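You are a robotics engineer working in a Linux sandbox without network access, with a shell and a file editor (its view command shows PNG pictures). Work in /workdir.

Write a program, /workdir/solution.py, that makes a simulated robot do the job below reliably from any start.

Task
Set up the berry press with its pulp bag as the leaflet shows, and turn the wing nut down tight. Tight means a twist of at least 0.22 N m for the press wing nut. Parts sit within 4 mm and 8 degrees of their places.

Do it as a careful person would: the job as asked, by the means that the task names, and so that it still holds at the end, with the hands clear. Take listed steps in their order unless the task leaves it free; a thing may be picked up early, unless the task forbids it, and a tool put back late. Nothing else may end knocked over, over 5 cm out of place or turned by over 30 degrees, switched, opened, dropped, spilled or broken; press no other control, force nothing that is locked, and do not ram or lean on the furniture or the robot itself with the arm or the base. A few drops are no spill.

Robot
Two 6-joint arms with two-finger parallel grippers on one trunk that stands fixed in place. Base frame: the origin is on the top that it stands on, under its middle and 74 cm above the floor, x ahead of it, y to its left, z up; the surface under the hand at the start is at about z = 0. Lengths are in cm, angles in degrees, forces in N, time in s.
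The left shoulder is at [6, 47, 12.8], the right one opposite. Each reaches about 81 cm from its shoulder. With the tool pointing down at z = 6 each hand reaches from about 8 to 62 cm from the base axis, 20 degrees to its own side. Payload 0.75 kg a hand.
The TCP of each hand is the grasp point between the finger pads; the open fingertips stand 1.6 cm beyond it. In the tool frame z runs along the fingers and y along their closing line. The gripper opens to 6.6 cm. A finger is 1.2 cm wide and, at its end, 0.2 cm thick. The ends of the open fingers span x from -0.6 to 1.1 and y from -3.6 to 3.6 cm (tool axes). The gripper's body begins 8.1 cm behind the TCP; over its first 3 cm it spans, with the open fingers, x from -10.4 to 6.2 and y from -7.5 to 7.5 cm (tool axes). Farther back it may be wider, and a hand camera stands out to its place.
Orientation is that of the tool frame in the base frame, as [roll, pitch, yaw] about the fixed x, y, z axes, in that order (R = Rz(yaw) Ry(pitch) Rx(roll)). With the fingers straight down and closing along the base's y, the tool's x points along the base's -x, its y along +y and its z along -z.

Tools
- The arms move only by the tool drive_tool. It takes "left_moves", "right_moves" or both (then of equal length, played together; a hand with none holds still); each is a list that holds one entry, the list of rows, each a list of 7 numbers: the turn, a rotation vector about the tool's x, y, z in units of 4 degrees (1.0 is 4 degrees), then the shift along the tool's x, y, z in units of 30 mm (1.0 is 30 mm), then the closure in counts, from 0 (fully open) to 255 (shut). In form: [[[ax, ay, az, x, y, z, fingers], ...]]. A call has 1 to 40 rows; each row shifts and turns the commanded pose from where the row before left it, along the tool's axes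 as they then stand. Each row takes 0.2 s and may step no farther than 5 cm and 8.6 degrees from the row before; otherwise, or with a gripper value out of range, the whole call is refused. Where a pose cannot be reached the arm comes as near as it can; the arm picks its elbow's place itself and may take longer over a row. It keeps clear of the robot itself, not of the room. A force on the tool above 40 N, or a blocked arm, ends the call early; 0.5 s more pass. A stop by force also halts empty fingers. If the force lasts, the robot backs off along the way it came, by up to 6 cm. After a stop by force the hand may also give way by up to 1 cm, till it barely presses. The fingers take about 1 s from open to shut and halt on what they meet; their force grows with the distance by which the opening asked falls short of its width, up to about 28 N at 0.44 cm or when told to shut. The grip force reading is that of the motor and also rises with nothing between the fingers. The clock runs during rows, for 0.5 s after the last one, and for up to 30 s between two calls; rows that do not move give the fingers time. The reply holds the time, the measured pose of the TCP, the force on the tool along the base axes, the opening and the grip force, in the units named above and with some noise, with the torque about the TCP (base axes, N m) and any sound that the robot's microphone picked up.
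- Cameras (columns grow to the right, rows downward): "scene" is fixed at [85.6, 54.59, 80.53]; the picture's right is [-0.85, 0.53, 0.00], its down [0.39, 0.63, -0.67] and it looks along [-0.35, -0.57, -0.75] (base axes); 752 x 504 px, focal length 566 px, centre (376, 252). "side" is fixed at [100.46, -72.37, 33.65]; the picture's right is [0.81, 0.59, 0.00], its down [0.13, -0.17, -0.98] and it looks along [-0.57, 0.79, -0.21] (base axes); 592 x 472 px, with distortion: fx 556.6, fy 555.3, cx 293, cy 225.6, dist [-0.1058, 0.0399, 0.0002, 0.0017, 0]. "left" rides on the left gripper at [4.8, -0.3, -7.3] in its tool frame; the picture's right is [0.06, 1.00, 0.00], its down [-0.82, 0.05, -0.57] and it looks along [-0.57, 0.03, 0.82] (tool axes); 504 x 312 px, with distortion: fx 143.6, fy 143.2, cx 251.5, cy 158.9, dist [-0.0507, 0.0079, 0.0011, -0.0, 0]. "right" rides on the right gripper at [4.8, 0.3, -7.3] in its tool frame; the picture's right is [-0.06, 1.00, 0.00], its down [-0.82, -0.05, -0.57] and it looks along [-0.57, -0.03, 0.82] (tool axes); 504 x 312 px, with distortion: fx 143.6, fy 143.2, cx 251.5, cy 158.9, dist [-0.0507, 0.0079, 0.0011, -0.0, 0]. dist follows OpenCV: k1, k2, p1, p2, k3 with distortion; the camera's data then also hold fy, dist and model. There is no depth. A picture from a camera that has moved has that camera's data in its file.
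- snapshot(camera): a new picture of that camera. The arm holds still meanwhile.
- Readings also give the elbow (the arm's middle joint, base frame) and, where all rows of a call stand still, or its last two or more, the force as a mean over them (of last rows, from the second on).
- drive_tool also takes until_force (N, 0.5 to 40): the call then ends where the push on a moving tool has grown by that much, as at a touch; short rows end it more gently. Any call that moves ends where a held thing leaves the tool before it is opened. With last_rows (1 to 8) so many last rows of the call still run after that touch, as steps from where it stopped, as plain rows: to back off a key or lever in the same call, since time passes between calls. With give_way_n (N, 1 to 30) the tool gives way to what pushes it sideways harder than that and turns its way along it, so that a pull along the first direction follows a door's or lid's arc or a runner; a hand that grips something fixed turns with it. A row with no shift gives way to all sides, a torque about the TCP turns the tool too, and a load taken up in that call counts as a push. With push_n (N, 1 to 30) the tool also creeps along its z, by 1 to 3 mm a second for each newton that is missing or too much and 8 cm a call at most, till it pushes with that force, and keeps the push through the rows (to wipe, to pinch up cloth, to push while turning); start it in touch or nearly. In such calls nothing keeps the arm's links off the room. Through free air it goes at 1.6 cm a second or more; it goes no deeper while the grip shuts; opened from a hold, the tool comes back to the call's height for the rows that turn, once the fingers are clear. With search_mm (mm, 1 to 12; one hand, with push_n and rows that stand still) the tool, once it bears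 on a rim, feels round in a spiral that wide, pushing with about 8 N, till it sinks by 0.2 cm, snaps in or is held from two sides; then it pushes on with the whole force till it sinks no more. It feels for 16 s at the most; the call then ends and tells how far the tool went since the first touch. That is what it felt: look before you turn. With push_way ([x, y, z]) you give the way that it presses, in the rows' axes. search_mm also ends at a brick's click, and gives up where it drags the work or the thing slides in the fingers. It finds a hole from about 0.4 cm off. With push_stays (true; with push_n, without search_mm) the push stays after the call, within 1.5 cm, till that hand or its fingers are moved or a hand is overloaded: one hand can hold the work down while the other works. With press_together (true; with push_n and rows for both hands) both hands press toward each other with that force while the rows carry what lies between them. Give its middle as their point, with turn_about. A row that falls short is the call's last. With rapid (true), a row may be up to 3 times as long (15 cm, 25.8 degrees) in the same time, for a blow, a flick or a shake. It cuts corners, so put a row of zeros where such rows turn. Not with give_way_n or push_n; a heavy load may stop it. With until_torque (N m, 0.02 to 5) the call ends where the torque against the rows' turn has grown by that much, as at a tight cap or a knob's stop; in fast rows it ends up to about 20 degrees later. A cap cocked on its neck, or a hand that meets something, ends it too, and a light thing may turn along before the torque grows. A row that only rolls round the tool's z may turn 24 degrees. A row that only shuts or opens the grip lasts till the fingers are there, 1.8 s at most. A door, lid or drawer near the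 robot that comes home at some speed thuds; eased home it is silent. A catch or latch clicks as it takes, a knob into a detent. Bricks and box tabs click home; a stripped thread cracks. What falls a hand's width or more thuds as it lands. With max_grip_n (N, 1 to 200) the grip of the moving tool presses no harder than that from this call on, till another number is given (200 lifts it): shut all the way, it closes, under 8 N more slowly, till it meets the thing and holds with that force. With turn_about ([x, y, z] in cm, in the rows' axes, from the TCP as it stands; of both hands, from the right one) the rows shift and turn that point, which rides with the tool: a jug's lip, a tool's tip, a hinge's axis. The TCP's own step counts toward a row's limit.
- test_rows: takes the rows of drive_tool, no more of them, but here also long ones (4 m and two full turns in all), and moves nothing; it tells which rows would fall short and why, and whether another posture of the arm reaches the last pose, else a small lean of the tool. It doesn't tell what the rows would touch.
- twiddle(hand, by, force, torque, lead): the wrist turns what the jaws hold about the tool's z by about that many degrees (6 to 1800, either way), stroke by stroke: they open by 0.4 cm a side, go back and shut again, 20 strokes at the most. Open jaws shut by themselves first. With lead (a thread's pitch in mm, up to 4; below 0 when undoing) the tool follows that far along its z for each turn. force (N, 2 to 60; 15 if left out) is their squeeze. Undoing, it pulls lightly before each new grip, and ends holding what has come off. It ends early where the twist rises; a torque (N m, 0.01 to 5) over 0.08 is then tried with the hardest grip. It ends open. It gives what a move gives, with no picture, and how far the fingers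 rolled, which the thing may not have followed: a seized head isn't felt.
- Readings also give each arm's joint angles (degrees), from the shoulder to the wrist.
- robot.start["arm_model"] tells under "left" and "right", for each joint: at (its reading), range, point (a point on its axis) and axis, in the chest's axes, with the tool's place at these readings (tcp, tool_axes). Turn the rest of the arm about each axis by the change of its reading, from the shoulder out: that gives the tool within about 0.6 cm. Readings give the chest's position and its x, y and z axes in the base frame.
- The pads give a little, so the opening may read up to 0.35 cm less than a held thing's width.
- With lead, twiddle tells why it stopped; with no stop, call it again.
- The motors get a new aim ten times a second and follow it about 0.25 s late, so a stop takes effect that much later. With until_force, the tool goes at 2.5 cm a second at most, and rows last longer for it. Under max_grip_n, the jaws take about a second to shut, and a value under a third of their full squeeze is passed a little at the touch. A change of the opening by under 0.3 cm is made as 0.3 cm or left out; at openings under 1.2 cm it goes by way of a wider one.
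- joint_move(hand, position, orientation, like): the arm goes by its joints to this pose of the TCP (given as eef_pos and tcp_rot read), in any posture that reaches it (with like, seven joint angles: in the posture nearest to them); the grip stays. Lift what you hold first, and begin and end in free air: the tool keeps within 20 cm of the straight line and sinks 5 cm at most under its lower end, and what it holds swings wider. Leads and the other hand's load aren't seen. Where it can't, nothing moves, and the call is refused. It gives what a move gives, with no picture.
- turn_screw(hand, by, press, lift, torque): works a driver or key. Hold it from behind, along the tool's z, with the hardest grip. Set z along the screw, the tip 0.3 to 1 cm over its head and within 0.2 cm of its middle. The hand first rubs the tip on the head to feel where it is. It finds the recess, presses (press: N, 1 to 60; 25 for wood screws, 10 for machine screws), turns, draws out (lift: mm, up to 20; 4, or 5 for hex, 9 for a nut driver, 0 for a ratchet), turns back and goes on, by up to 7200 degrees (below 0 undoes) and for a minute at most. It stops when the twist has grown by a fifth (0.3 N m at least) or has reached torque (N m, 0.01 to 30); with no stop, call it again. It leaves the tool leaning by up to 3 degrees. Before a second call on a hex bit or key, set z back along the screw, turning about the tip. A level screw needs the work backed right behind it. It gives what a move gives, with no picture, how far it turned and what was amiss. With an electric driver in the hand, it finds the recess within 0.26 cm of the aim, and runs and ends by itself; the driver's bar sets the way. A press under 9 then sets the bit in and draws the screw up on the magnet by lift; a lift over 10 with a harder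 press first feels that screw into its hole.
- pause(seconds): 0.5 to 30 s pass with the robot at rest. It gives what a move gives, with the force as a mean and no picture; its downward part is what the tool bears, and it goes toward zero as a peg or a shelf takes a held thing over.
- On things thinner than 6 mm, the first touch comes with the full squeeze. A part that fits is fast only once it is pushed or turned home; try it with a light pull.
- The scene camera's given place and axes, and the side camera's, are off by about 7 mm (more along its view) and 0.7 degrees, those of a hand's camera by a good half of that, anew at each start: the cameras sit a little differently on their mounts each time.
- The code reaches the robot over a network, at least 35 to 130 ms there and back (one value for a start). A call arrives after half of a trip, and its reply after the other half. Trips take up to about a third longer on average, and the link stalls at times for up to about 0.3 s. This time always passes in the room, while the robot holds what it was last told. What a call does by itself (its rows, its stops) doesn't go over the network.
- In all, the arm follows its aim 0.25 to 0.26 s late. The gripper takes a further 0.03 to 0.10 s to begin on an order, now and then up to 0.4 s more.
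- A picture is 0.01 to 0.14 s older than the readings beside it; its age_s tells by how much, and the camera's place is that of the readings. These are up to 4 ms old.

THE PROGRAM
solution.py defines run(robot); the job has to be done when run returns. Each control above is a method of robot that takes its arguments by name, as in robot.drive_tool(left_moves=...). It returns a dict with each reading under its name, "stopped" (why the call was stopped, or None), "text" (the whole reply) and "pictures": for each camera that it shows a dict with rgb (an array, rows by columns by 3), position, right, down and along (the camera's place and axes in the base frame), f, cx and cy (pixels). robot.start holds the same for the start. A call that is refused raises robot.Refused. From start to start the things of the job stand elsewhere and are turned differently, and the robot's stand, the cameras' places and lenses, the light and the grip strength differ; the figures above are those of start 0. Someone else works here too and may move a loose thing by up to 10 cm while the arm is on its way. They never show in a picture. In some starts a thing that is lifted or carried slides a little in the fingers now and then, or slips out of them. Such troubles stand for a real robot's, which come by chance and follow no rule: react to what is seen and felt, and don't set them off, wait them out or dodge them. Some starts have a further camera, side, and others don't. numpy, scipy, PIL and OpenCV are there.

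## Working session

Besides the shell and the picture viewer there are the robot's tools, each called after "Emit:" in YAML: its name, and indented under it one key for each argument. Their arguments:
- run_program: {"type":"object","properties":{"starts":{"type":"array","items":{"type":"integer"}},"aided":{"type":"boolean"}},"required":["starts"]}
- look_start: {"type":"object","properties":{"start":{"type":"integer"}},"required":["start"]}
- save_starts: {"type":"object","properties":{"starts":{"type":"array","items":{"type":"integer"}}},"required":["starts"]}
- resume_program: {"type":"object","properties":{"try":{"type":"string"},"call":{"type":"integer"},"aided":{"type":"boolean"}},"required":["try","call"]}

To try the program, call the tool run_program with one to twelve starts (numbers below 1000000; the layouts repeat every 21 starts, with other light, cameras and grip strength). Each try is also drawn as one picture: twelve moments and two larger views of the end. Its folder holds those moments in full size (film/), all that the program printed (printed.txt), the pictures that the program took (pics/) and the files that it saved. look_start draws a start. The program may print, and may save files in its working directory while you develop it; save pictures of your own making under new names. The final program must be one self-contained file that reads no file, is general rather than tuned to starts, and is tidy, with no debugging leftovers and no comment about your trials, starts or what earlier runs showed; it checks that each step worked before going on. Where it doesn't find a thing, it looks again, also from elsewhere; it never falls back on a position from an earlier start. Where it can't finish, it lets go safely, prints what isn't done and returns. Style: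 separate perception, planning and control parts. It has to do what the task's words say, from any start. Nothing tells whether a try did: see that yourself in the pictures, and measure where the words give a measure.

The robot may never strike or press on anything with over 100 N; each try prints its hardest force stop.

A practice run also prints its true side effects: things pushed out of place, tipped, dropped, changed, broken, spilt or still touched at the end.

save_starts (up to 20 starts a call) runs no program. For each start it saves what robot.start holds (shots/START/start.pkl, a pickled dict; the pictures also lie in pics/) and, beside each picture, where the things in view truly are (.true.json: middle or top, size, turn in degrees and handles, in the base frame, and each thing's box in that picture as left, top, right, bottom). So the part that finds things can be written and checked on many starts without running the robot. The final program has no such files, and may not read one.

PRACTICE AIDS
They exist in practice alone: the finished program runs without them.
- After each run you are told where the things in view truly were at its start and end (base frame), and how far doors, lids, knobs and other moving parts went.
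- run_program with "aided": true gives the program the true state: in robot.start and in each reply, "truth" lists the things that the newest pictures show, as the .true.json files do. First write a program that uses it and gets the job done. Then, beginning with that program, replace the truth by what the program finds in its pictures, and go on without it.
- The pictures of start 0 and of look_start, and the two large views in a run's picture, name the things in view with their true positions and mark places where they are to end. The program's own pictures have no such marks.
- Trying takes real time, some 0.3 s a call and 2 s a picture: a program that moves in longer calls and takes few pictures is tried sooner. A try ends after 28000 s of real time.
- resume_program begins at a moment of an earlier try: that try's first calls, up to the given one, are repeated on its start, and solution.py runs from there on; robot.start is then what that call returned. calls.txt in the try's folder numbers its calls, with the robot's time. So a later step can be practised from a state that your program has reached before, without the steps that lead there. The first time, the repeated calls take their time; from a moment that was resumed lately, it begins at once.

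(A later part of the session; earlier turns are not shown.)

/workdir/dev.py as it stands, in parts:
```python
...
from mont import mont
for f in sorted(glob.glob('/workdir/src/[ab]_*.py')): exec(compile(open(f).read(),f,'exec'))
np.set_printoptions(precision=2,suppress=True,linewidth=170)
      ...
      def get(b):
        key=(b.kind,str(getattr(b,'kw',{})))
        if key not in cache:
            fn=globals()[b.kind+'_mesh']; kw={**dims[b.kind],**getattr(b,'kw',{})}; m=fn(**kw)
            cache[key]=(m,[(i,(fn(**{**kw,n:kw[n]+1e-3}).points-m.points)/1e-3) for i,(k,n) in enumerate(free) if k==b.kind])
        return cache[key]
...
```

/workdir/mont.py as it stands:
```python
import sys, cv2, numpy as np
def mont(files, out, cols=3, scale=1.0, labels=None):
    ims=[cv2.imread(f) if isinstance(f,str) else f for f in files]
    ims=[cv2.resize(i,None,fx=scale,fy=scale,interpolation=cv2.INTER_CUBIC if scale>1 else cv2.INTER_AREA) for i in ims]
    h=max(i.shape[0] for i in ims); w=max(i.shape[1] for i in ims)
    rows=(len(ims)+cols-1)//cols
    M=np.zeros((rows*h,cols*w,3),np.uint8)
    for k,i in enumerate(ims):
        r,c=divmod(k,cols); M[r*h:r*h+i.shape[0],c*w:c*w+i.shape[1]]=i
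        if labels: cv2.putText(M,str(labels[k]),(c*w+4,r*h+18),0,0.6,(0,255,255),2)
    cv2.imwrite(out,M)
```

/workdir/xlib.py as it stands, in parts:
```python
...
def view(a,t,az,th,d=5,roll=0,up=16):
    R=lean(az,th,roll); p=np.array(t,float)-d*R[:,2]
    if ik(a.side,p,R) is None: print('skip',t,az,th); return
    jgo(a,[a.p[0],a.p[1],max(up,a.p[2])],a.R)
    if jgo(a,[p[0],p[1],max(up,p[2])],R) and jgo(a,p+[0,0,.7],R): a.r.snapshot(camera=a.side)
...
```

View /workdir/tmp/a.png

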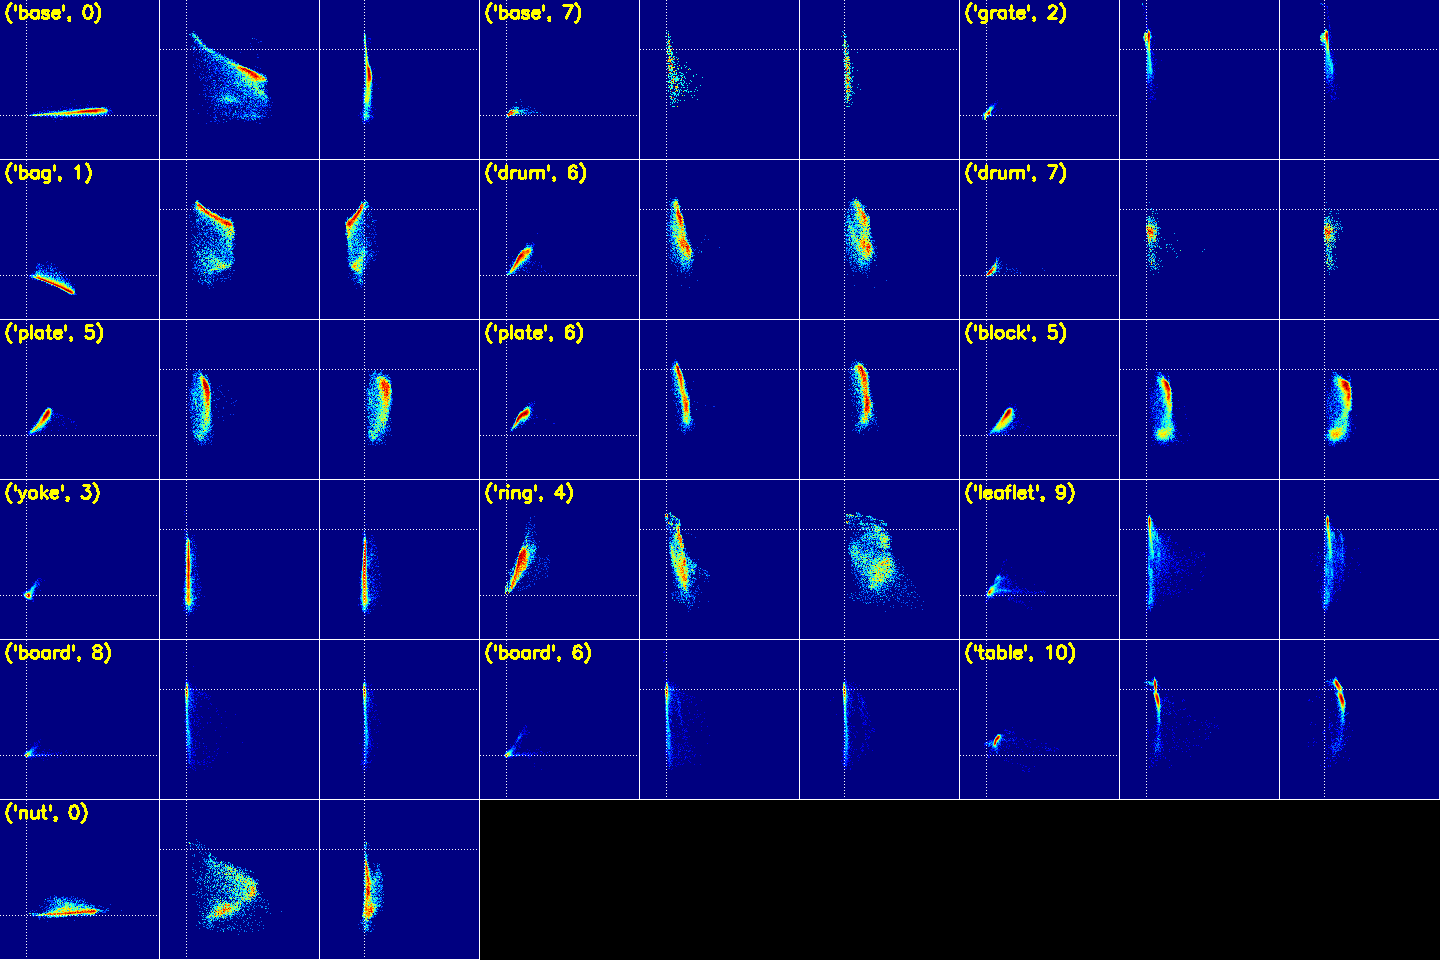

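```bash
cd /workdir && mkdir -p old && cp -r src dev.py t*.py ex*.py old/ && rm t[0-9]*.py ex[0-9].py tmp/cal.pkl && sed -i 's#/workdir/src/#/workdir/old/src/#g' old/dev.py && rm src/* && cat > src/a0_geometry.py <<'E'
"""Assemble the berry press and tighten its wing nut.

Geometry    poses, the shapes of the kit, the arms' kinematics
Perception  one Kalman filter for arms, cameras and parts, fed by edges in the pictures
Planning    grips and routes that are in reach and keep clear of everything
Control     servoing of the soft joints, and the guarded moves built on it
Task        the leaflet's steps, each one checked and repeated where needed
"""
import itertools
from collections import namedtuple
from functools import lru_cache, reduce

import cv2
import numpy as np
from scipy.spatial.transform import Rotation

# =============================================================================
# Geometry: poses are 4 x 4 matrices, lengths are cm
# =============================================================================

UP = np.array([0.0, 0.0, 1.0])
DOWN = np.diag([-1.0, 1.0, -1.0])
SAME = np.eye(4)


def rot(axis, degrees):
    c, s = np.cos(np.radians(degrees)), np.sin(np.radians(degrees))
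    if axis == "x":
        return np.array([[1, 0, 0], [0, c, -s], [0, s, c]])
    if axis == "y":
        return np.array([[c, 0, s], [0, 1, 0], [-s, 0, c]])
    return np.array([[c, -s, 0], [s, c, 0], [0, 0, 1]])


def pose(position=(0, 0, 0), axes=SAME[:3, :3]):
    T = np.eye(4)
    T[:3, :3], T[:3, 3] = axes, position
    return T


def turn(axis, degrees):
    return pose(axes=rot(axis, degrees))


def flat_pose(x, y, z, yaw=0.0):
    return pose((x, y, z), rot("z", yaw))


def inv(T):
    return pose(-T[:3, :3].T @ T[:3, 3], T[:3, :3].T)


def apply(T, points):
    return np.asarray(points, float) @ T[:3, :3].T + T[:3, 3]


def shifted(T, shift):
    return pose(T[:3, 3] + shift, T[:3, :3])


def exp_rot(vector):
    return cv2.Rodrigues(np.asarray(vector, float))[0]


def log_rot(axes):
    return Rotation.from_matrix(axes).as_rotvec()


def moved(T, twist):
    """T shifted by twist[:3] and turned about its own origin by twist[3:] (outer axes, rad)."""
    return pose(T[:3, 3] + twist[:3], exp_rot(twist[3:]) @ T[:3, :3])


def twist_between(A, B):
    """The twist that takes pose A to pose B."""
    return np.r_[B[:3, 3] - A[:3, 3], log_rot(B[:3, :3] @ A[:3, :3].T)]


def gap_between(A, B):
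    """How far two poses are apart: (cm, degrees)."""
    cosine = (np.sum(A[:3, :3] * B[:3, :3]) - 1) / 2
    return np.linalg.norm(B[:3, 3] - A[:3, 3]), np.degrees(np.arccos(np.clip(cosine, -1, 1)))


def line_between(A, B, step, angle=4.0):
    """Poses on the straight way from A (left out) to B."""
    twist, n = twist_between(A, B), int(np.max(np.divide(gap_between(A, B), (step, angle)))) + 1
    return [moved(A, twist * k / n) for k in range(1, n + 1)]


def swung(T, centre, degrees):
    """T turned about the upright axis through a point."""
    return pose(centre, rot("z", degrees)) @ shifted(T, -np.asarray(centre))


def unit(vectors):
    vectors = np.asarray(vectors, float)
    return vectors / (np.linalg.norm(vectors, axis=-1, keepdims=True) + 1e-12)


def heading(vector):
    return np.degrees(np.arctan2(vector[1], vector[0]))


def yaw_of(T):
    return heading(T[:3, 0])


def tilt_of(T):
    return np.degrees(np.arccos(np.clip(T[2, 2], -1, 1)))


def wrap(degrees, period=360.0):
    return (degrees + period / 2) % period - period / 2


def lean_axes(towards, lean):
    """Tool axes with the fingers leaning by `lean` from straight down towards a heading."""
    return rot("z", towards) @ rot("y", -lean) @ DOWN


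def triangulate(outline):
    """Ear clipping of a simple anticlockwise polygon."""
    def bend(a, b, c):
        return (b[0] - a[0]) * (c[1] - a[1]) - (b[1] - a[1]) * (c[0] - a[0])

    def is_ear(ear):
        a, b, c = (outline[i] for i in ear)
        return bend(a, b, c) > 1e-9 and not any(
            min(bend(a, b, outline[i]), bend(b, c, outline[i]), bend(c, a, outline[i])) > -1e-9
            for i in left if i not in ear)

    left, triangles = list(range(len(outline))), []
    while len(left) > 2:
        triangles.append(next(filter(is_ear, ((left[k - 2], left[k - 1], left[k]) for k in range(len(left))))))
        left.remove(triangles[-1][1])
    return triangles


def outline_distance(outline, u, v):
    """Signed distance of flat points from a polygon."""
    corners = np.asarray(outline, float)
    su, sv = (np.roll(corners, -1, 0) - corners).T
    du, dv = u[:, None] - corners[:, 0], v[:, None] - corners[:, 1]
    along = np.clip((du * su + dv * sv) / (su * su + sv * sv), 0, 1)
    crossings = (((dv < 0) != (dv < sv)) & ((su * dv > sv * du) == (sv > 0))).sum(1)
    return np.sqrt(((du - along * su) ** 2 + (dv - along * sv) ** 2).min(1)) * (1 - 2 * (crossings % 2))


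Solid = namedtuple("Solid", "points faces stuff distance")


def prism(outline, low, high, stuff, place=SAME):
    """An anticlockwise outline in xy, raised from z = low to z = high."""
    def distance(points):
        x, y, z = apply(inv(place), points).T
        side, end = outline_distance(outline, x, y), np.maximum(low - z, z - high)
        return np.hypot(np.maximum(side, 0), np.maximum(end, 0)) + np.minimum(np.maximum(side, end), 0)

    n, caps = len(outline), triangulate(outline)
    faces = [t[::-1] for t in caps] + [tuple(i + n for i in t) for t in caps]
    for i in range(n):
        j = (i + 1) % n
        faces += [(i, j, j + n), (i, j + n, i + n)]
    return Solid(apply(place, [(x, y, z) for z in (low, high) for x, y in outline]), np.array(faces), stuff, distance)


def box(x0, x1, y0, y1, z0, z1, stuff):
    return prism([(x0, y0), (x1, y0), (x1, y1), (x0, y1)], z0, z1, stuff)


def upright_prism(outline, y0, y1, stuff):
    """An anticlockwise outline in xz, reaching from y = y0 to y = y1."""
    return prism(outline, -y1, -y0, stuff, turn("x", 90))


def turned(profile, stuff, sides=24, place=SAME):
    """A solid of revolution about z from a closed anticlockwise (radius, z) profile."""
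    def distance(points):
        x, y, z = apply(inv(place), points).T
        return outline_distance(profile, np.hypot(x, y), z)

    angles = np.arange(sides) * 2 * np.pi / sides
    grow = 1 + (np.pi / sides) ** 2 / 3
    corners = [(grow * r * np.cos(a), grow * r * np.sin(a), z) for r, z in profile for a in angles]
    faces = []
    for i, k in itertools.product(range(len(profile)), range(sides)):
        j = (i + 1) % len(profile)
        a, b, c, d = (row * sides + (col % sides if profile[row][0] else 0)
                      for row, col in ((i, k), (i, k + 1), (j, k + 1), (j, k)))
        faces += [t for t in ((a, b, c), (a, c, d)) if len(set(t)) == 3]
    return Solid(apply(place, corners), np.array(faces), stuff, distance)


def tube(inner, outer, low, high, stuff, sides=24, place=SAME):
    return turned([(inner, low), (outer, low), (outer, high), (inner, high)], stuff, sides, place)


class Mesh:
    """Solids as triangles, with the edges that a picture can show and points spread over the skin."""

    def __init__(self, *solids, smooth=False):
        self.solids = solids
        starts = np.cumsum([0] + [len(s.points) for s in solids])
        self.points = np.vstack([s.points for s in solids])
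        self.faces = np.vstack([s.faces + k for s, k in zip(solids, starts)])
        self.stuff = np.concatenate([[s.stuff] * len(s.faces) for s in solids])
        a, b, c = self.points[self.faces].transpose(1, 0, 2)
        spans = np.cross(b - a, c - a)
        self.normals = unit(spans)
        self.offsets = (self.normals * a).sum(1)
        face_of = {(t[k - 1], t[k]): i for i, t in enumerate(self.faces.tolist()) for k in range(3)}
        edges = np.array([(i, j, f, face_of[j, i]) for (i, j), f in face_of.items() if i < j and (j, i) in face_of])
        bend = (self.normals[edges[:, 2]] * self.normals[edges[:, 3]]).sum(1)
        self.edges = edges[bend < 0.9999]
        self.sharp = bend[bend < 0.9999] < (-1 if smooth else 0.78)
        self.centre = (self.points.min(0) + self.points.max(0)) / 2
        self.half = self.points.max(0) - self.centre
        self.radius = np.linalg.norm(self.points - self.centre, axis=1).max()
        area = np.cumsum(np.linalg.norm(spans, axis=1))
        self.skin_faces = np.searchsorted(area, (np.arange(300) + 0.5) / 300 * area[-1])
        shares = np.random.default_rng(0).dirichlet([1, 1, 1], 300)
        self.skin = (self.points[self.faces[self.skin_faces]] * shares[:, :, None]).sum(1)

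    def distance(self, points):
        """Signed distance of points in the mesh's axes; a lower bound for those over 2.5 cm away."""
        result = np.linalg.norm(np.maximum(np.abs(points - self.centre) - self.half, 0), axis=1)
        near = result < 2.5
        if near.any():
            result[near] = np.min([solid.distance(points[near]) for solid in self.solids], 0)
        return result


class Linkage:
    """An arm's kinematics. Joints in degrees: waist, shoulder, elbow, forearm roll, wrist, hand roll."""

    UPPER, FOREARM, HAND = np.array([6.0, 0.0, 30.0]), 30.0, 20.0
    TOOL = pose((HAND, 0, 0), rot("y", 90))
    LOW = np.array([-170, -70, 20, -168, 12, -168])
    HIGH = np.array([170, 66, 165, 168, 122, 168])

    def __init__(self, shoulder):
        self.shoulder = np.asarray(shoulder, float)

    def links(self, q):
        return [pose(self.shoulder, rot("z", q[0])), turn("y", q[1]), pose(self.UPPER, rot("y", q[2] - 90)),
                pose((self.FOREARM, 0, 0), rot("x", q[3])), turn("y", q[4]), turn("x", q[5]) @ self.TOOL]

    def forward(self, q):
        return reduce(np.matmul, self.links(q))

    def inverse(self, T):
        """Joints for a tool pose or an array of them; beyond reach the arm comes out stretched."""
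        x, y, z = np.moveaxis(T[..., :3, 3] - self.HAND * T[..., :3, 2] - self.shoulder, -1, 0)
        upper, crank = np.linalg.norm(self.UPPER), np.arctan2(self.UPPER[0], self.UPPER[2])
        cosine = (x * x + y * y + z * z - upper ** 2 - self.FOREARM ** 2) / (2 * upper * self.FOREARM)
        bend, waist = np.arccos(np.clip(cosine, -1, 1)), np.arctan2(y, x)
        rise = np.arctan2(z, np.hypot(x, y)) + np.arctan2(np.sin(bend), upper / self.FOREARM + np.cos(bend))
        cw, sw, cp, sp = np.cos(waist), np.sin(waist), np.cos(bend - rise), np.sin(bend - rise)
        forearm = np.stack([cw * cp, sw * cp, -sp, -sw, cw, 0 * cw, cw * sp, sw * sp, cp], -1)
        M = forearm.reshape(x.shape + (3, 3)) @ T[..., :3, :3] @ self.TOOL[:3, :3].T
        return np.degrees(np.stack([waist, np.pi / 2 - crank - rise, bend + crank,
                                    np.arctan2(M[..., 1, 0], -M[..., 2, 0]), np.arccos(np.clip(M[..., 0, 0], -1, 1)),
                                    np.arctan2(M[..., 0, 1], M[..., 0, 2])], -1))

    def allows(self, q, margin=0.0):
        return ((q >= self.LOW + margin) & (q <= self.HIGH - margin)).all(-1)

    def strain(self, q):
        """A cost for postures: it grows towards the joints' ends and is infinite close to them."""
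        room = np.minimum(q - self.LOW, self.HIGH - q)
        cost = (np.maximum(1 - room / [20, 20, 35, 80, 25, 40], 0) ** 2).sum(-1) + np.abs(q[..., 3]) / 400
        return np.where((room > [2, 3, 8, 6, 3, 6]).all(-1), cost, np.inf)
E
cat > src/a1_kit.py <<'E'


# =============================================================================
# Geometry: the shapes of the kit and of the hands
# =============================================================================

RED, PINK, WHITE, BLACK, BRASS, BROWN, PINE, STEEL, MAT, PAPER = range(10)

BOARD_TOP = 0.9
PAN_FLOOR, ROD_TOP, ROD_RADIUS = 2.8, 16.8, 0.56
WIDEST = 6.6


def base_mesh():
    pan = turned([(0, 2.35), (7.88, 2.35), (7.88, 4.0), (7.43, 4.0), (7.43, PAN_FLOOR), (0, PAN_FLOOR)], RED, 48)
    return Mesh(pan, tube(0, ROD_RADIUS, PAN_FLOOR, 7.3, RED, 16), tube(0, ROD_RADIUS, 7.3, ROD_TOP, STEEL, 16))


def grate_mesh():
    return Mesh(turned([(0.66, 0), (5.25, 0), (5.25, 0.53), (1.2, 0.53), (1.2, 2.55), (0.66, 2.55)], WHITE, 36))


def bag_mesh():
    upper = [(4.93, 3.3), (4.7, 3.75), (4.1, 4.0), (2.1, 4.0), (1.58, 3.75), (1.42, 3.2)]
    return Mesh(turned(upper + [(r, 4 - z) for r, z in upper[::-1]], PINK, 28), smooth=True)


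def drum_mesh():
    return Mesh(tube(5.42, 6.14, 0, 6.98, PINE, 40), *(tube(6.14, 6.24, z, z + 0.9, STEEL, 40) for z in (0.75, 5.35)))


def plate_mesh():
    def arc(radius, n):
        edge = np.arcsin(0.06 / radius)
        return [(radius * np.cos(t), radius * np.sin(t)) for t in np.linspace(edge, np.pi - edge, n)]

    half = [(3.69, 0.98), (3.69, 3.17), (3.12, 3.17), (3.12, 2.58), (1.07, 2.58), (1.07, 3.17)]
    batten = upright_prism(half + [(-x, z) for x, z in half[::-1]], 1.8, 3.39, PINE)
    return Mesh(prism(arc(5.2, 19) + arc(0.75, 7)[::-1], 0, 0.98, BROWN), batten)


def block_mesh():
    return Mesh(box(-0.88, 0.88, -4.49, 4.49, 0, 1.98, BROWN))


def yoke_mesh():
    return Mesh(box(-3.79, 3.79, -1.79, 1.79, 0, 1.25, BLACK), tube(0.68, 1.28, 1.25, 2.45, BLACK))


def ring_mesh():
    return Mesh(tube(0.68, 1.58, 0, 1.0, BRASS))


def nut_mesh():
    wing = [(1.1, 0.3), (2.85, 0.3), (3.27, 0.72), (3.27, 2.55), (2.65, 2.78), (1.1, 1.85)]
    return Mesh(tube(0.65, 1.28, 0, 1.98, RED), upright_prism(wing, -0.38, 0.38, RED),
                upright_prism([(-x, z) for x, z in wing[::-1]], -0.38, 0.38, RED))


def board_mesh():
    return Mesh(box(-33.45, 33.45, -25.95, 25.95, -0.3, 0.01, MAT), box(-34, 34, -26.5, 26.5, -BOARD_TOP, 0, PINE))


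def leaflet_mesh():
    return Mesh(prism([(-9.6, 0), (9.65, 0), (5.3, 26.55)], -21.05, 21.05, PAPER, turn("z", 90) @ turn("x", 90)))


FINGER_TIP = np.array([(-0.21, -0.02, 1.6), (0.81, -0.02, 1.6), (0.81, 0.01, 1.6), (-0.21, 0.01, 1.6)])
FINGER_ROOT = np.array([(-2.79, 0.69, -5.5), (1.83, 0.7, -4.3), (1.83, 3.08, -4.3), (-2.79, 3.38, -5.5)])


def finger_meshes(side):
    """A finger's wedge and its knuckle in the tool's axes, the tip's inner face at y = 0."""
    wedge = Solid(np.vstack([FINGER_TIP, FINGER_ROOT]), box(0, 1, 0, 1, 0, 1, BLACK).faces[:, ::-1], BLACK, None)
    knuckle = [tube(0, 1.1, 0.55, 2.7, BLACK, 12, pose((1.65, 0, -4.75), rot("x", -90))),
               box(-2.9, 1.9, 0.55, 3.5, -8.1, -4.0, BLACK)]
    return [Mesh(*(s._replace(points=s.points * [1, side, 1], faces=s.faces[:, ::side]) for s in solids))
            for solids in ([wedge], knuckle)]


FINGERS = {side: finger_meshes(side) for side in (1, -1)}
PALM = Mesh(box(-2.5, 2.5, -7.5, 7.5, -11, -8.1, BLACK), box(-10.4, -2.5, -3, 3, -12, -6, BLACK),
            box(-3.5, 3.5, -3.5, 3.5, -22, -11, BLACK))
E
cat > src/b0_belief.py <<'E'


# =============================================================================
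# Perception: the Kalman filter
# =============================================================================

def spread(shift=0.0, angle=0.0):
    """Covariance of a twist from its standard deviations (cm and degrees, one each or one an axis)."""
    return np.diag(np.r_[np.broadcast_to(shift, 3), np.radians(np.broadcast_to(angle, 3))] ** 2)


class Unknown:
    """A pose that is being estimated. A chain is a list of these and of plain poses, to be multiplied."""

    def __init__(self, T, slot):
        self.T, self.slot = T, slot


def pose_of(chain):
    return reduce(np.matmul, [link.T if isinstance(link, Unknown) else link for link in chain])


class Belief:
    """All unknown poses and their joint covariance."""

    def __init__(self):
        self.unknowns, self.P = [], np.zeros((0, 0))

    def add(self, T, covariance):
        unknown = Unknown(T, slice(len(self.P), len(self.P) + 6))
        self.unknowns.append(unknown)
        self.P = np.pad(self.P, (0, 6))
        self.loosen(unknown, covariance)
        return unknown

    def loosen(self, unknown, covariance, keep=1.0):
        self.P[unknown.slot] *= keep
        self.P[:, unknown.slot] *= keep
        self.P[unknown.slot, unknown.slot] += covariance

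    def reset(self, unknown, T, covariance):
        unknown.T = T
        self.loosen(unknown, covariance, keep=0.0)

    def fade(self, unknown, covariance, keep):
        """Forget a part of a small correction that holds only where it was learned."""
        unknown.T = moved(SAME, keep * twist_between(SAME, unknown.T))
        self.loosen(unknown, (1 - keep ** 2) * covariance, keep)

    def saved(self):
        return [unknown.T for unknown in self.unknowns], self.P.copy()

    def restore(self, state):
        for unknown, T in zip(self.unknowns, state[0]):
            unknown.T = T
        self.P = state[1].copy()

    def sensitivity(self, chain):
        """How the end of a chain moves (a twist about the base's origin) with each unknown."""
        A, outer = np.zeros((6, len(self.P))), SAME
        for link in chain:
            inner = outer @ pose_of([link])
            if isinstance(link, Unknown):
                x, y, z = inner[:3, 3]
                block = A[:, link.slot]
                block[:3, :3] = block[3:, 3:] = outer[:3, :3]
                block[:3, 3:] = np.array([[0, -z, y], [z, 0, -x], [-y, x, 0]]) @ outer[:3, :3]
            outer = inner
        return A
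E
cat > src/b1_vision.py <<'E'


# =============================================================================
# Perception: pictures, colours and edges
# =============================================================================

# For each stuff, against the board's colour: the ends of its range in (log R/G, log G/B), the
# scatter about that range, and its least and greatest log brightness.
TINTS = np.array([(0.27, 0.02, 0.90, 0.06, 0.04, -3.0, 3.0), (0.15, -0.05, 0.52, -0.18, 0.035, -3.0, 3.0),
                  (0.01, 0.01, 0.04, 0.05, 0.03, 0.15, 3.0), (0.01, 0.00, 0.03, 0.01, 0.03, -3.0, -0.55),
                  (0.10, 0.27, 0.26, 0.58, 0.035, -3.0, 3.0), (0.16, 0.14, 0.27, 0.28, 0.025, -3.0, -0.1),
                  (0.12, 0.14, 0.24, 0.29, 0.025, -3.0, 3.0), (0.03, 0.02, 0.15, 0.06, 0.04, -3.0, 3.0),
                  (-0.005, -0.005, 0.005, 0.005, 0.018, -3.0, 0.12), (0.035, 0.035, 0.06, 0.06, 0.018, -3.0, 3.0)],
                 np.float32)


def likeness(tints, stuff, leniency=1.0):
    """From 0 to 1: how well colours (brightness and two hues, against the board's) suit a stuff."""
    a0, b0, a1, b1, scatter, darkest, brightest = np.moveaxis(TINTS[stuff], -1, 0)
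    light, a, b = tints[..., 0], tints[..., 1] - a0, tints[..., 2] - b0
    da, db = a1 - a0, b1 - b0
    along = np.clip((a * da + b * db) / (da * da + db * db), 0, 1)
    off_hue = ((a - along * da) ** 2 + (b - along * db) ** 2) / (scatter * leniency) ** 2
    off_light = np.maximum(np.maximum(darkest - light, light - brightest), 0) / (0.1 * leniency ** 2)
    return np.exp(-0.5 * (off_hue + off_light ** 2))


class Placed:
    """Something whose pose is the product of a chain."""

    def __init__(self, chain):
        self.chain, self.T = chain, pose_of(chain)


class Body(Placed):
    """A mesh in a picture. One that isn't traced only hides what is behind it."""

    def __init__(self, mesh, chain, traced=True, owner=None):
        super().__init__(chain)
        self.mesh, self.traced, self.owner = mesh, traced, owner


def camera_pose(picture):
    """The camera's given place; its axes are right, down and along."""
    u, _, vt = np.linalg.svd(np.column_stack([picture[axis] for axis in ("right", "down", "along")]))
    return pose(picture["position"], u @ vt)


class View(Placed):
    """One picture with its lens."""

    def __init__(self, picture, chain):
        super().__init__(chain)
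        self.rgb = np.asarray(picture["rgb"], np.float32)
        self.focal = np.array([picture["f"], picture.get("fy", picture["f"])])
        self.middle = np.array([picture["cx"], picture["cy"]]) - (0 if "dist" in picture else 0.5)
        self.dist = np.array(picture.get("dist", np.zeros(5)), float)
        self.size = np.array(self.rgb.shape[1::-1])
        r, g, b = cv2.split(np.sqrt(self.rgb + 8))
        self.channels = cv2.merge([(r + 2 * g + b) / 4, 1.2 * (r - g), 0.9 * ((r + g) / 2 - b)])
        r, g, b = cv2.split(np.log(cv2.GaussianBlur(self.rgb, (0, 0), 0.6) + 6))
        self.tints = cv2.merge([(r + g + b) / 3, r - g, g - b])

    def pixels(self, points):
        """Pixels of base frame points; those behind the camera land far outside the picture."""
        local = (points - self.T[:3, 3]) @ self.T[:3, :3]
        depth = np.maximum(local[..., 2], 1e-2)
        x, y = np.clip(local[..., 0] / depth, -6, 6), np.clip(local[..., 1] / depth, -6, 6)
        x = np.where(local[..., 2] > 0.5, x, 6)
        k1, k2, p1, p2, k3 = self.dist
        r2 = x * x + y * y
        gain = 1 + r2 * (k1 + r2 * (k2 + r2 * k3))
        bent = np.stack([x * gain + 2 * p1 * x * y + p2 * (r2 + 2 * x * x),
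                         y * gain + p1 * (r2 + 2 * y * y) + 2 * p2 * x * y], -1)
        return bent * self.focal + self.middle

    def inside(self, pixels, margin=3):
        return ((pixels >= margin) & (pixels <= self.size - 1 - margin)).all(-1)

    def commonest_tint(self, points):
        """The well lit colour that most of these points have, or None if too few show it."""
        pixels = self.pixels(points)
        tints = look_up(self.tints, pixels[None])[0][self.inside(pixels)]
        tints = tints[(np.abs(tints[:, 1:]) < 0.12).all(1) & (tints[:, 0] < np.log(252))]
        if len(tints) < 25:
            return None
        alike = np.linalg.norm(tints[:, None, 1:] - tints[None, :, 1:], axis=2) < 0.015
        tints = tints[alike[alike.sum(1).argmax()]]
        return np.r_[np.percentile(tints[:, 0], 75), np.median(tints[:, 1:], 0)].astype(np.float32)


def look_up(image, pixels):
    """Bilinear samples of an image at an (n, m, 2) array of pixels."""
    return cv2.remap(image, pixels.astype(np.float32), None, cv2.INTER_LINEAR, borderMode=cv2.BORDER_REPLICATE)


def hidden(eye, points, bodies, slack=0.12):
    """Which points lie behind a body, seen from eye."""
    result = np.zeros(len(points), bool)
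    rays = points - eye
    lengths = np.linalg.norm(rays, axis=1)
    ends = rays * (1 - slack / lengths[:, None])
    for body in bodies:
        mesh, axes = body.mesh, body.T[:3, :3]
        middle = apply(body.T, mesh.centre) - eye
        nearest = np.clip(rays @ middle / lengths ** 2, 0, 1)[:, None] * rays - middle
        near = np.flatnonzero(((nearest ** 2).sum(1) < mesh.radius ** 2) & ~result)
        if len(near):
            local_eye = (eye - body.T[:3, 3]) @ axes
            facing = mesh.normals @ local_eye - mesh.offsets > 1e-3
            corners = mesh.points[mesh.faces[facing]] - local_eye
            solver = np.linalg.inv(corners.transpose(0, 2, 1)).astype(np.float32)
            local = (ends[near] @ axes).astype(np.float32)
            a, b, c = (local @ solver[:, k].T for k in range(3))
            result[near] = ((np.minimum(np.minimum(a, b), c) > 0) & (a + b + c > 1)).any(1)
    return result


class Outline:
    """Points on the edges of one body that one view shows, and what the picture has there."""

    def __init__(self, view, body, bodies, spacing=2.0, most=320):
        self.view, self.body = view, body
        mesh, eye = body.mesh, view.T[:3, 3]
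        facing = mesh.normals @ apply(inv(body.T), eye) > mesh.offsets
        one, other = facing[mesh.edges[:, 2]], facing[mesh.edges[:, 3]]
        drawn = (one != other) | (mesh.sharp & one)
        edges = np.where(one[:, None], mesh.edges, mesh.edges[:, [1, 0, 3, 2]])[drawn]
        starts, ends = mesh.points[edges[:, 0]], mesh.points[edges[:, 1]]
        a, b = (unit(apply(body.T, p) - eye) for p in (starts, ends))
        total = np.r_[0, np.cumsum(np.linalg.norm(a - b, axis=1) * view.focal[0])]
        step = max(spacing, total[-1] / most)
        marks = np.arange(step / 2, total[-1], step)
        k = np.searchsorted(total, marks) - 1
        local = starts[k] + ((marks - total[k]) / np.diff(total)[k])[:, None] * (ends - starts)[k]
        points = apply(body.T, local)
        pixels = view.pixels(points)
        tangents = unit(view.pixels(points + 0.02 * unit(ends - starts)[k] @ body.T[:3, :3].T) - pixels)
        keep = view.inside(pixels)
        keep[keep] = ~hidden(eye, points[keep], bodies)
        self.local, self.pixels, self.tangents = local[keep], pixels[keep], tangents[keep]
        self.rim, self.stuff = (one != other)[drawn][k[keep]], mesh.stuff[edges[k[keep], 2]]
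        self.outward = self.tangents[:, ::-1] * [-1, 1]
        self.offsets = self.strengths = self.slopes = None

    def scan(self, reach):
        """Look across each edge point for steps in the picture that have the right colour inside."""
        points = apply(self.body.T, self.local)
        self.pixels = self.view.pixels(points)
        nudged = self.view.pixels(points[:, None] + 0.01 * np.eye(3)) - self.pixels[:, None]
        self.slopes = (nudged * self.outward[:, None]).sum(2) / 0.01
        offsets = np.arange(-reach - 1, reach + 1.01, 0.5)
        line = self.pixels[:, None] + offsets[:, None] * self.outward[:, None]
        colours = sum(look_up(self.view.channels, line + side * self.tangents[:, None]) for side in (-1, 0, 1)) / 3
        slope = np.linalg.norm(colours[:, 2:] - colours[:, :-2], axis=2)
        before, peak, after = slope[:, :-2], slope[:, 1:-1], slope[:, 2:]
        is_step = (peak >= before) & (peak > after)
        inner = look_up(self.view.tints, line[:, 2:-2] - 1.6 * self.outward[:, None])
        suits = 0.1 + 0.9 * likeness(inner, self.stuff[:, None], 2.2)
        self.offsets = offsets[2:-2] + 0.25 * (before - after) / np.minimum(before - 2 * peak + after, -1e-6) * is_step
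        self.strengths = is_step * suits * peak ** 2 / (peak ** 2 + 0.4 ** 2)

    def pull(self, blur):
        """How far each edge point should move outwards (pixels), and the weight of that."""
        points = apply(self.body.T, self.local)
        across = ((self.view.pixels(points) - self.pixels) * self.outward).sum(1)
        gaps = self.offsets - across[:, None]
        votes = self.strengths * np.exp(-0.5 * (gaps / blur) ** 2)
        total = votes.sum(1)
        return points, (votes * gaps).sum(1) / (total + 1e-9), total / (total + 0.25)

    def equations(self, blur):
        """Normal equations for the body's twist against the view; errors common to all points are allowed for."""
        points, gaps, weights = self.pull(blur)
        J = np.column_stack([self.slopes, np.cross(points, self.slopes), self.rim, self.outward, gaps])
        M = J.T @ (J * weights[:, None]) / (0.8 + 0.5 * blur ** 2)
        common = M[6:9, 6:9] + np.diag(1 / np.square([0.3, 0.15, 0.15]))
        M -= M[:, 6:9] @ np.linalg.solve(common, M[6:9])
        return M[:6, :6], M[:6, 9]

    def support(self):
        """For each point, from 0 to 1: whether the picture has an edge right there."""
        return np.minimum(self.pull(0.8)[2] / 0.72, 1)


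def refresh(placed):
    for item in placed:
        item.T = pose_of(item.chain)


def trace(views, bodies):
    outlines = [Outline(view, body, bodies) for view in views for body in bodies if body.traced]
    return [outline for outline in outlines if len(outline.local) > 4]


def fit(belief, views, bodies, blurs):
    """An iterated Kalman update that draws the bodies' edges onto those in the views, coarse to fine."""
    before, change, outlines = belief.saved()[0], np.zeros(len(belief.P)), []
    refresh(views + bodies)
    for level, blur in enumerate(blurs):
        if level % 2 == 0:
            outlines = trace(views, bodies)
        if not outlines:
            return outlines
        reach = {id(item): belief.sensitivity(item.chain) for o in outlines for item in (o.body, o.view)}
        A = np.vstack([reach[id(o.body)] - reach[id(o.view)] for o in outlines])
        PA = belief.P @ A.T
        APA, H, g = A @ PA, np.zeros((len(A), len(A))), np.zeros(len(A))
        for outline in outlines:
            outline.scan(np.ceil(2.5 * blur))
        for _ in range(3):
            for k, outline in enumerate(outlines):
                rows = slice(6 * k, 6 * k + 6)
                H[rows, rows], g[rows] = outline.equations(blur)
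            gain = PA @ np.linalg.inv(np.eye(len(A)) + H @ APA)
            change += 1.3 * (gain @ (g + H @ (A @ change)) - change)
            for unknown, T in zip(belief.unknowns, before):
                unknown.T = moved(T, change[unknown.slot])
            refresh(views + bodies)
    P = belief.P - gain @ H @ PA.T
    belief.P = (P + P.T) / 2
    return outlines
E
```

```text
(no output)
```

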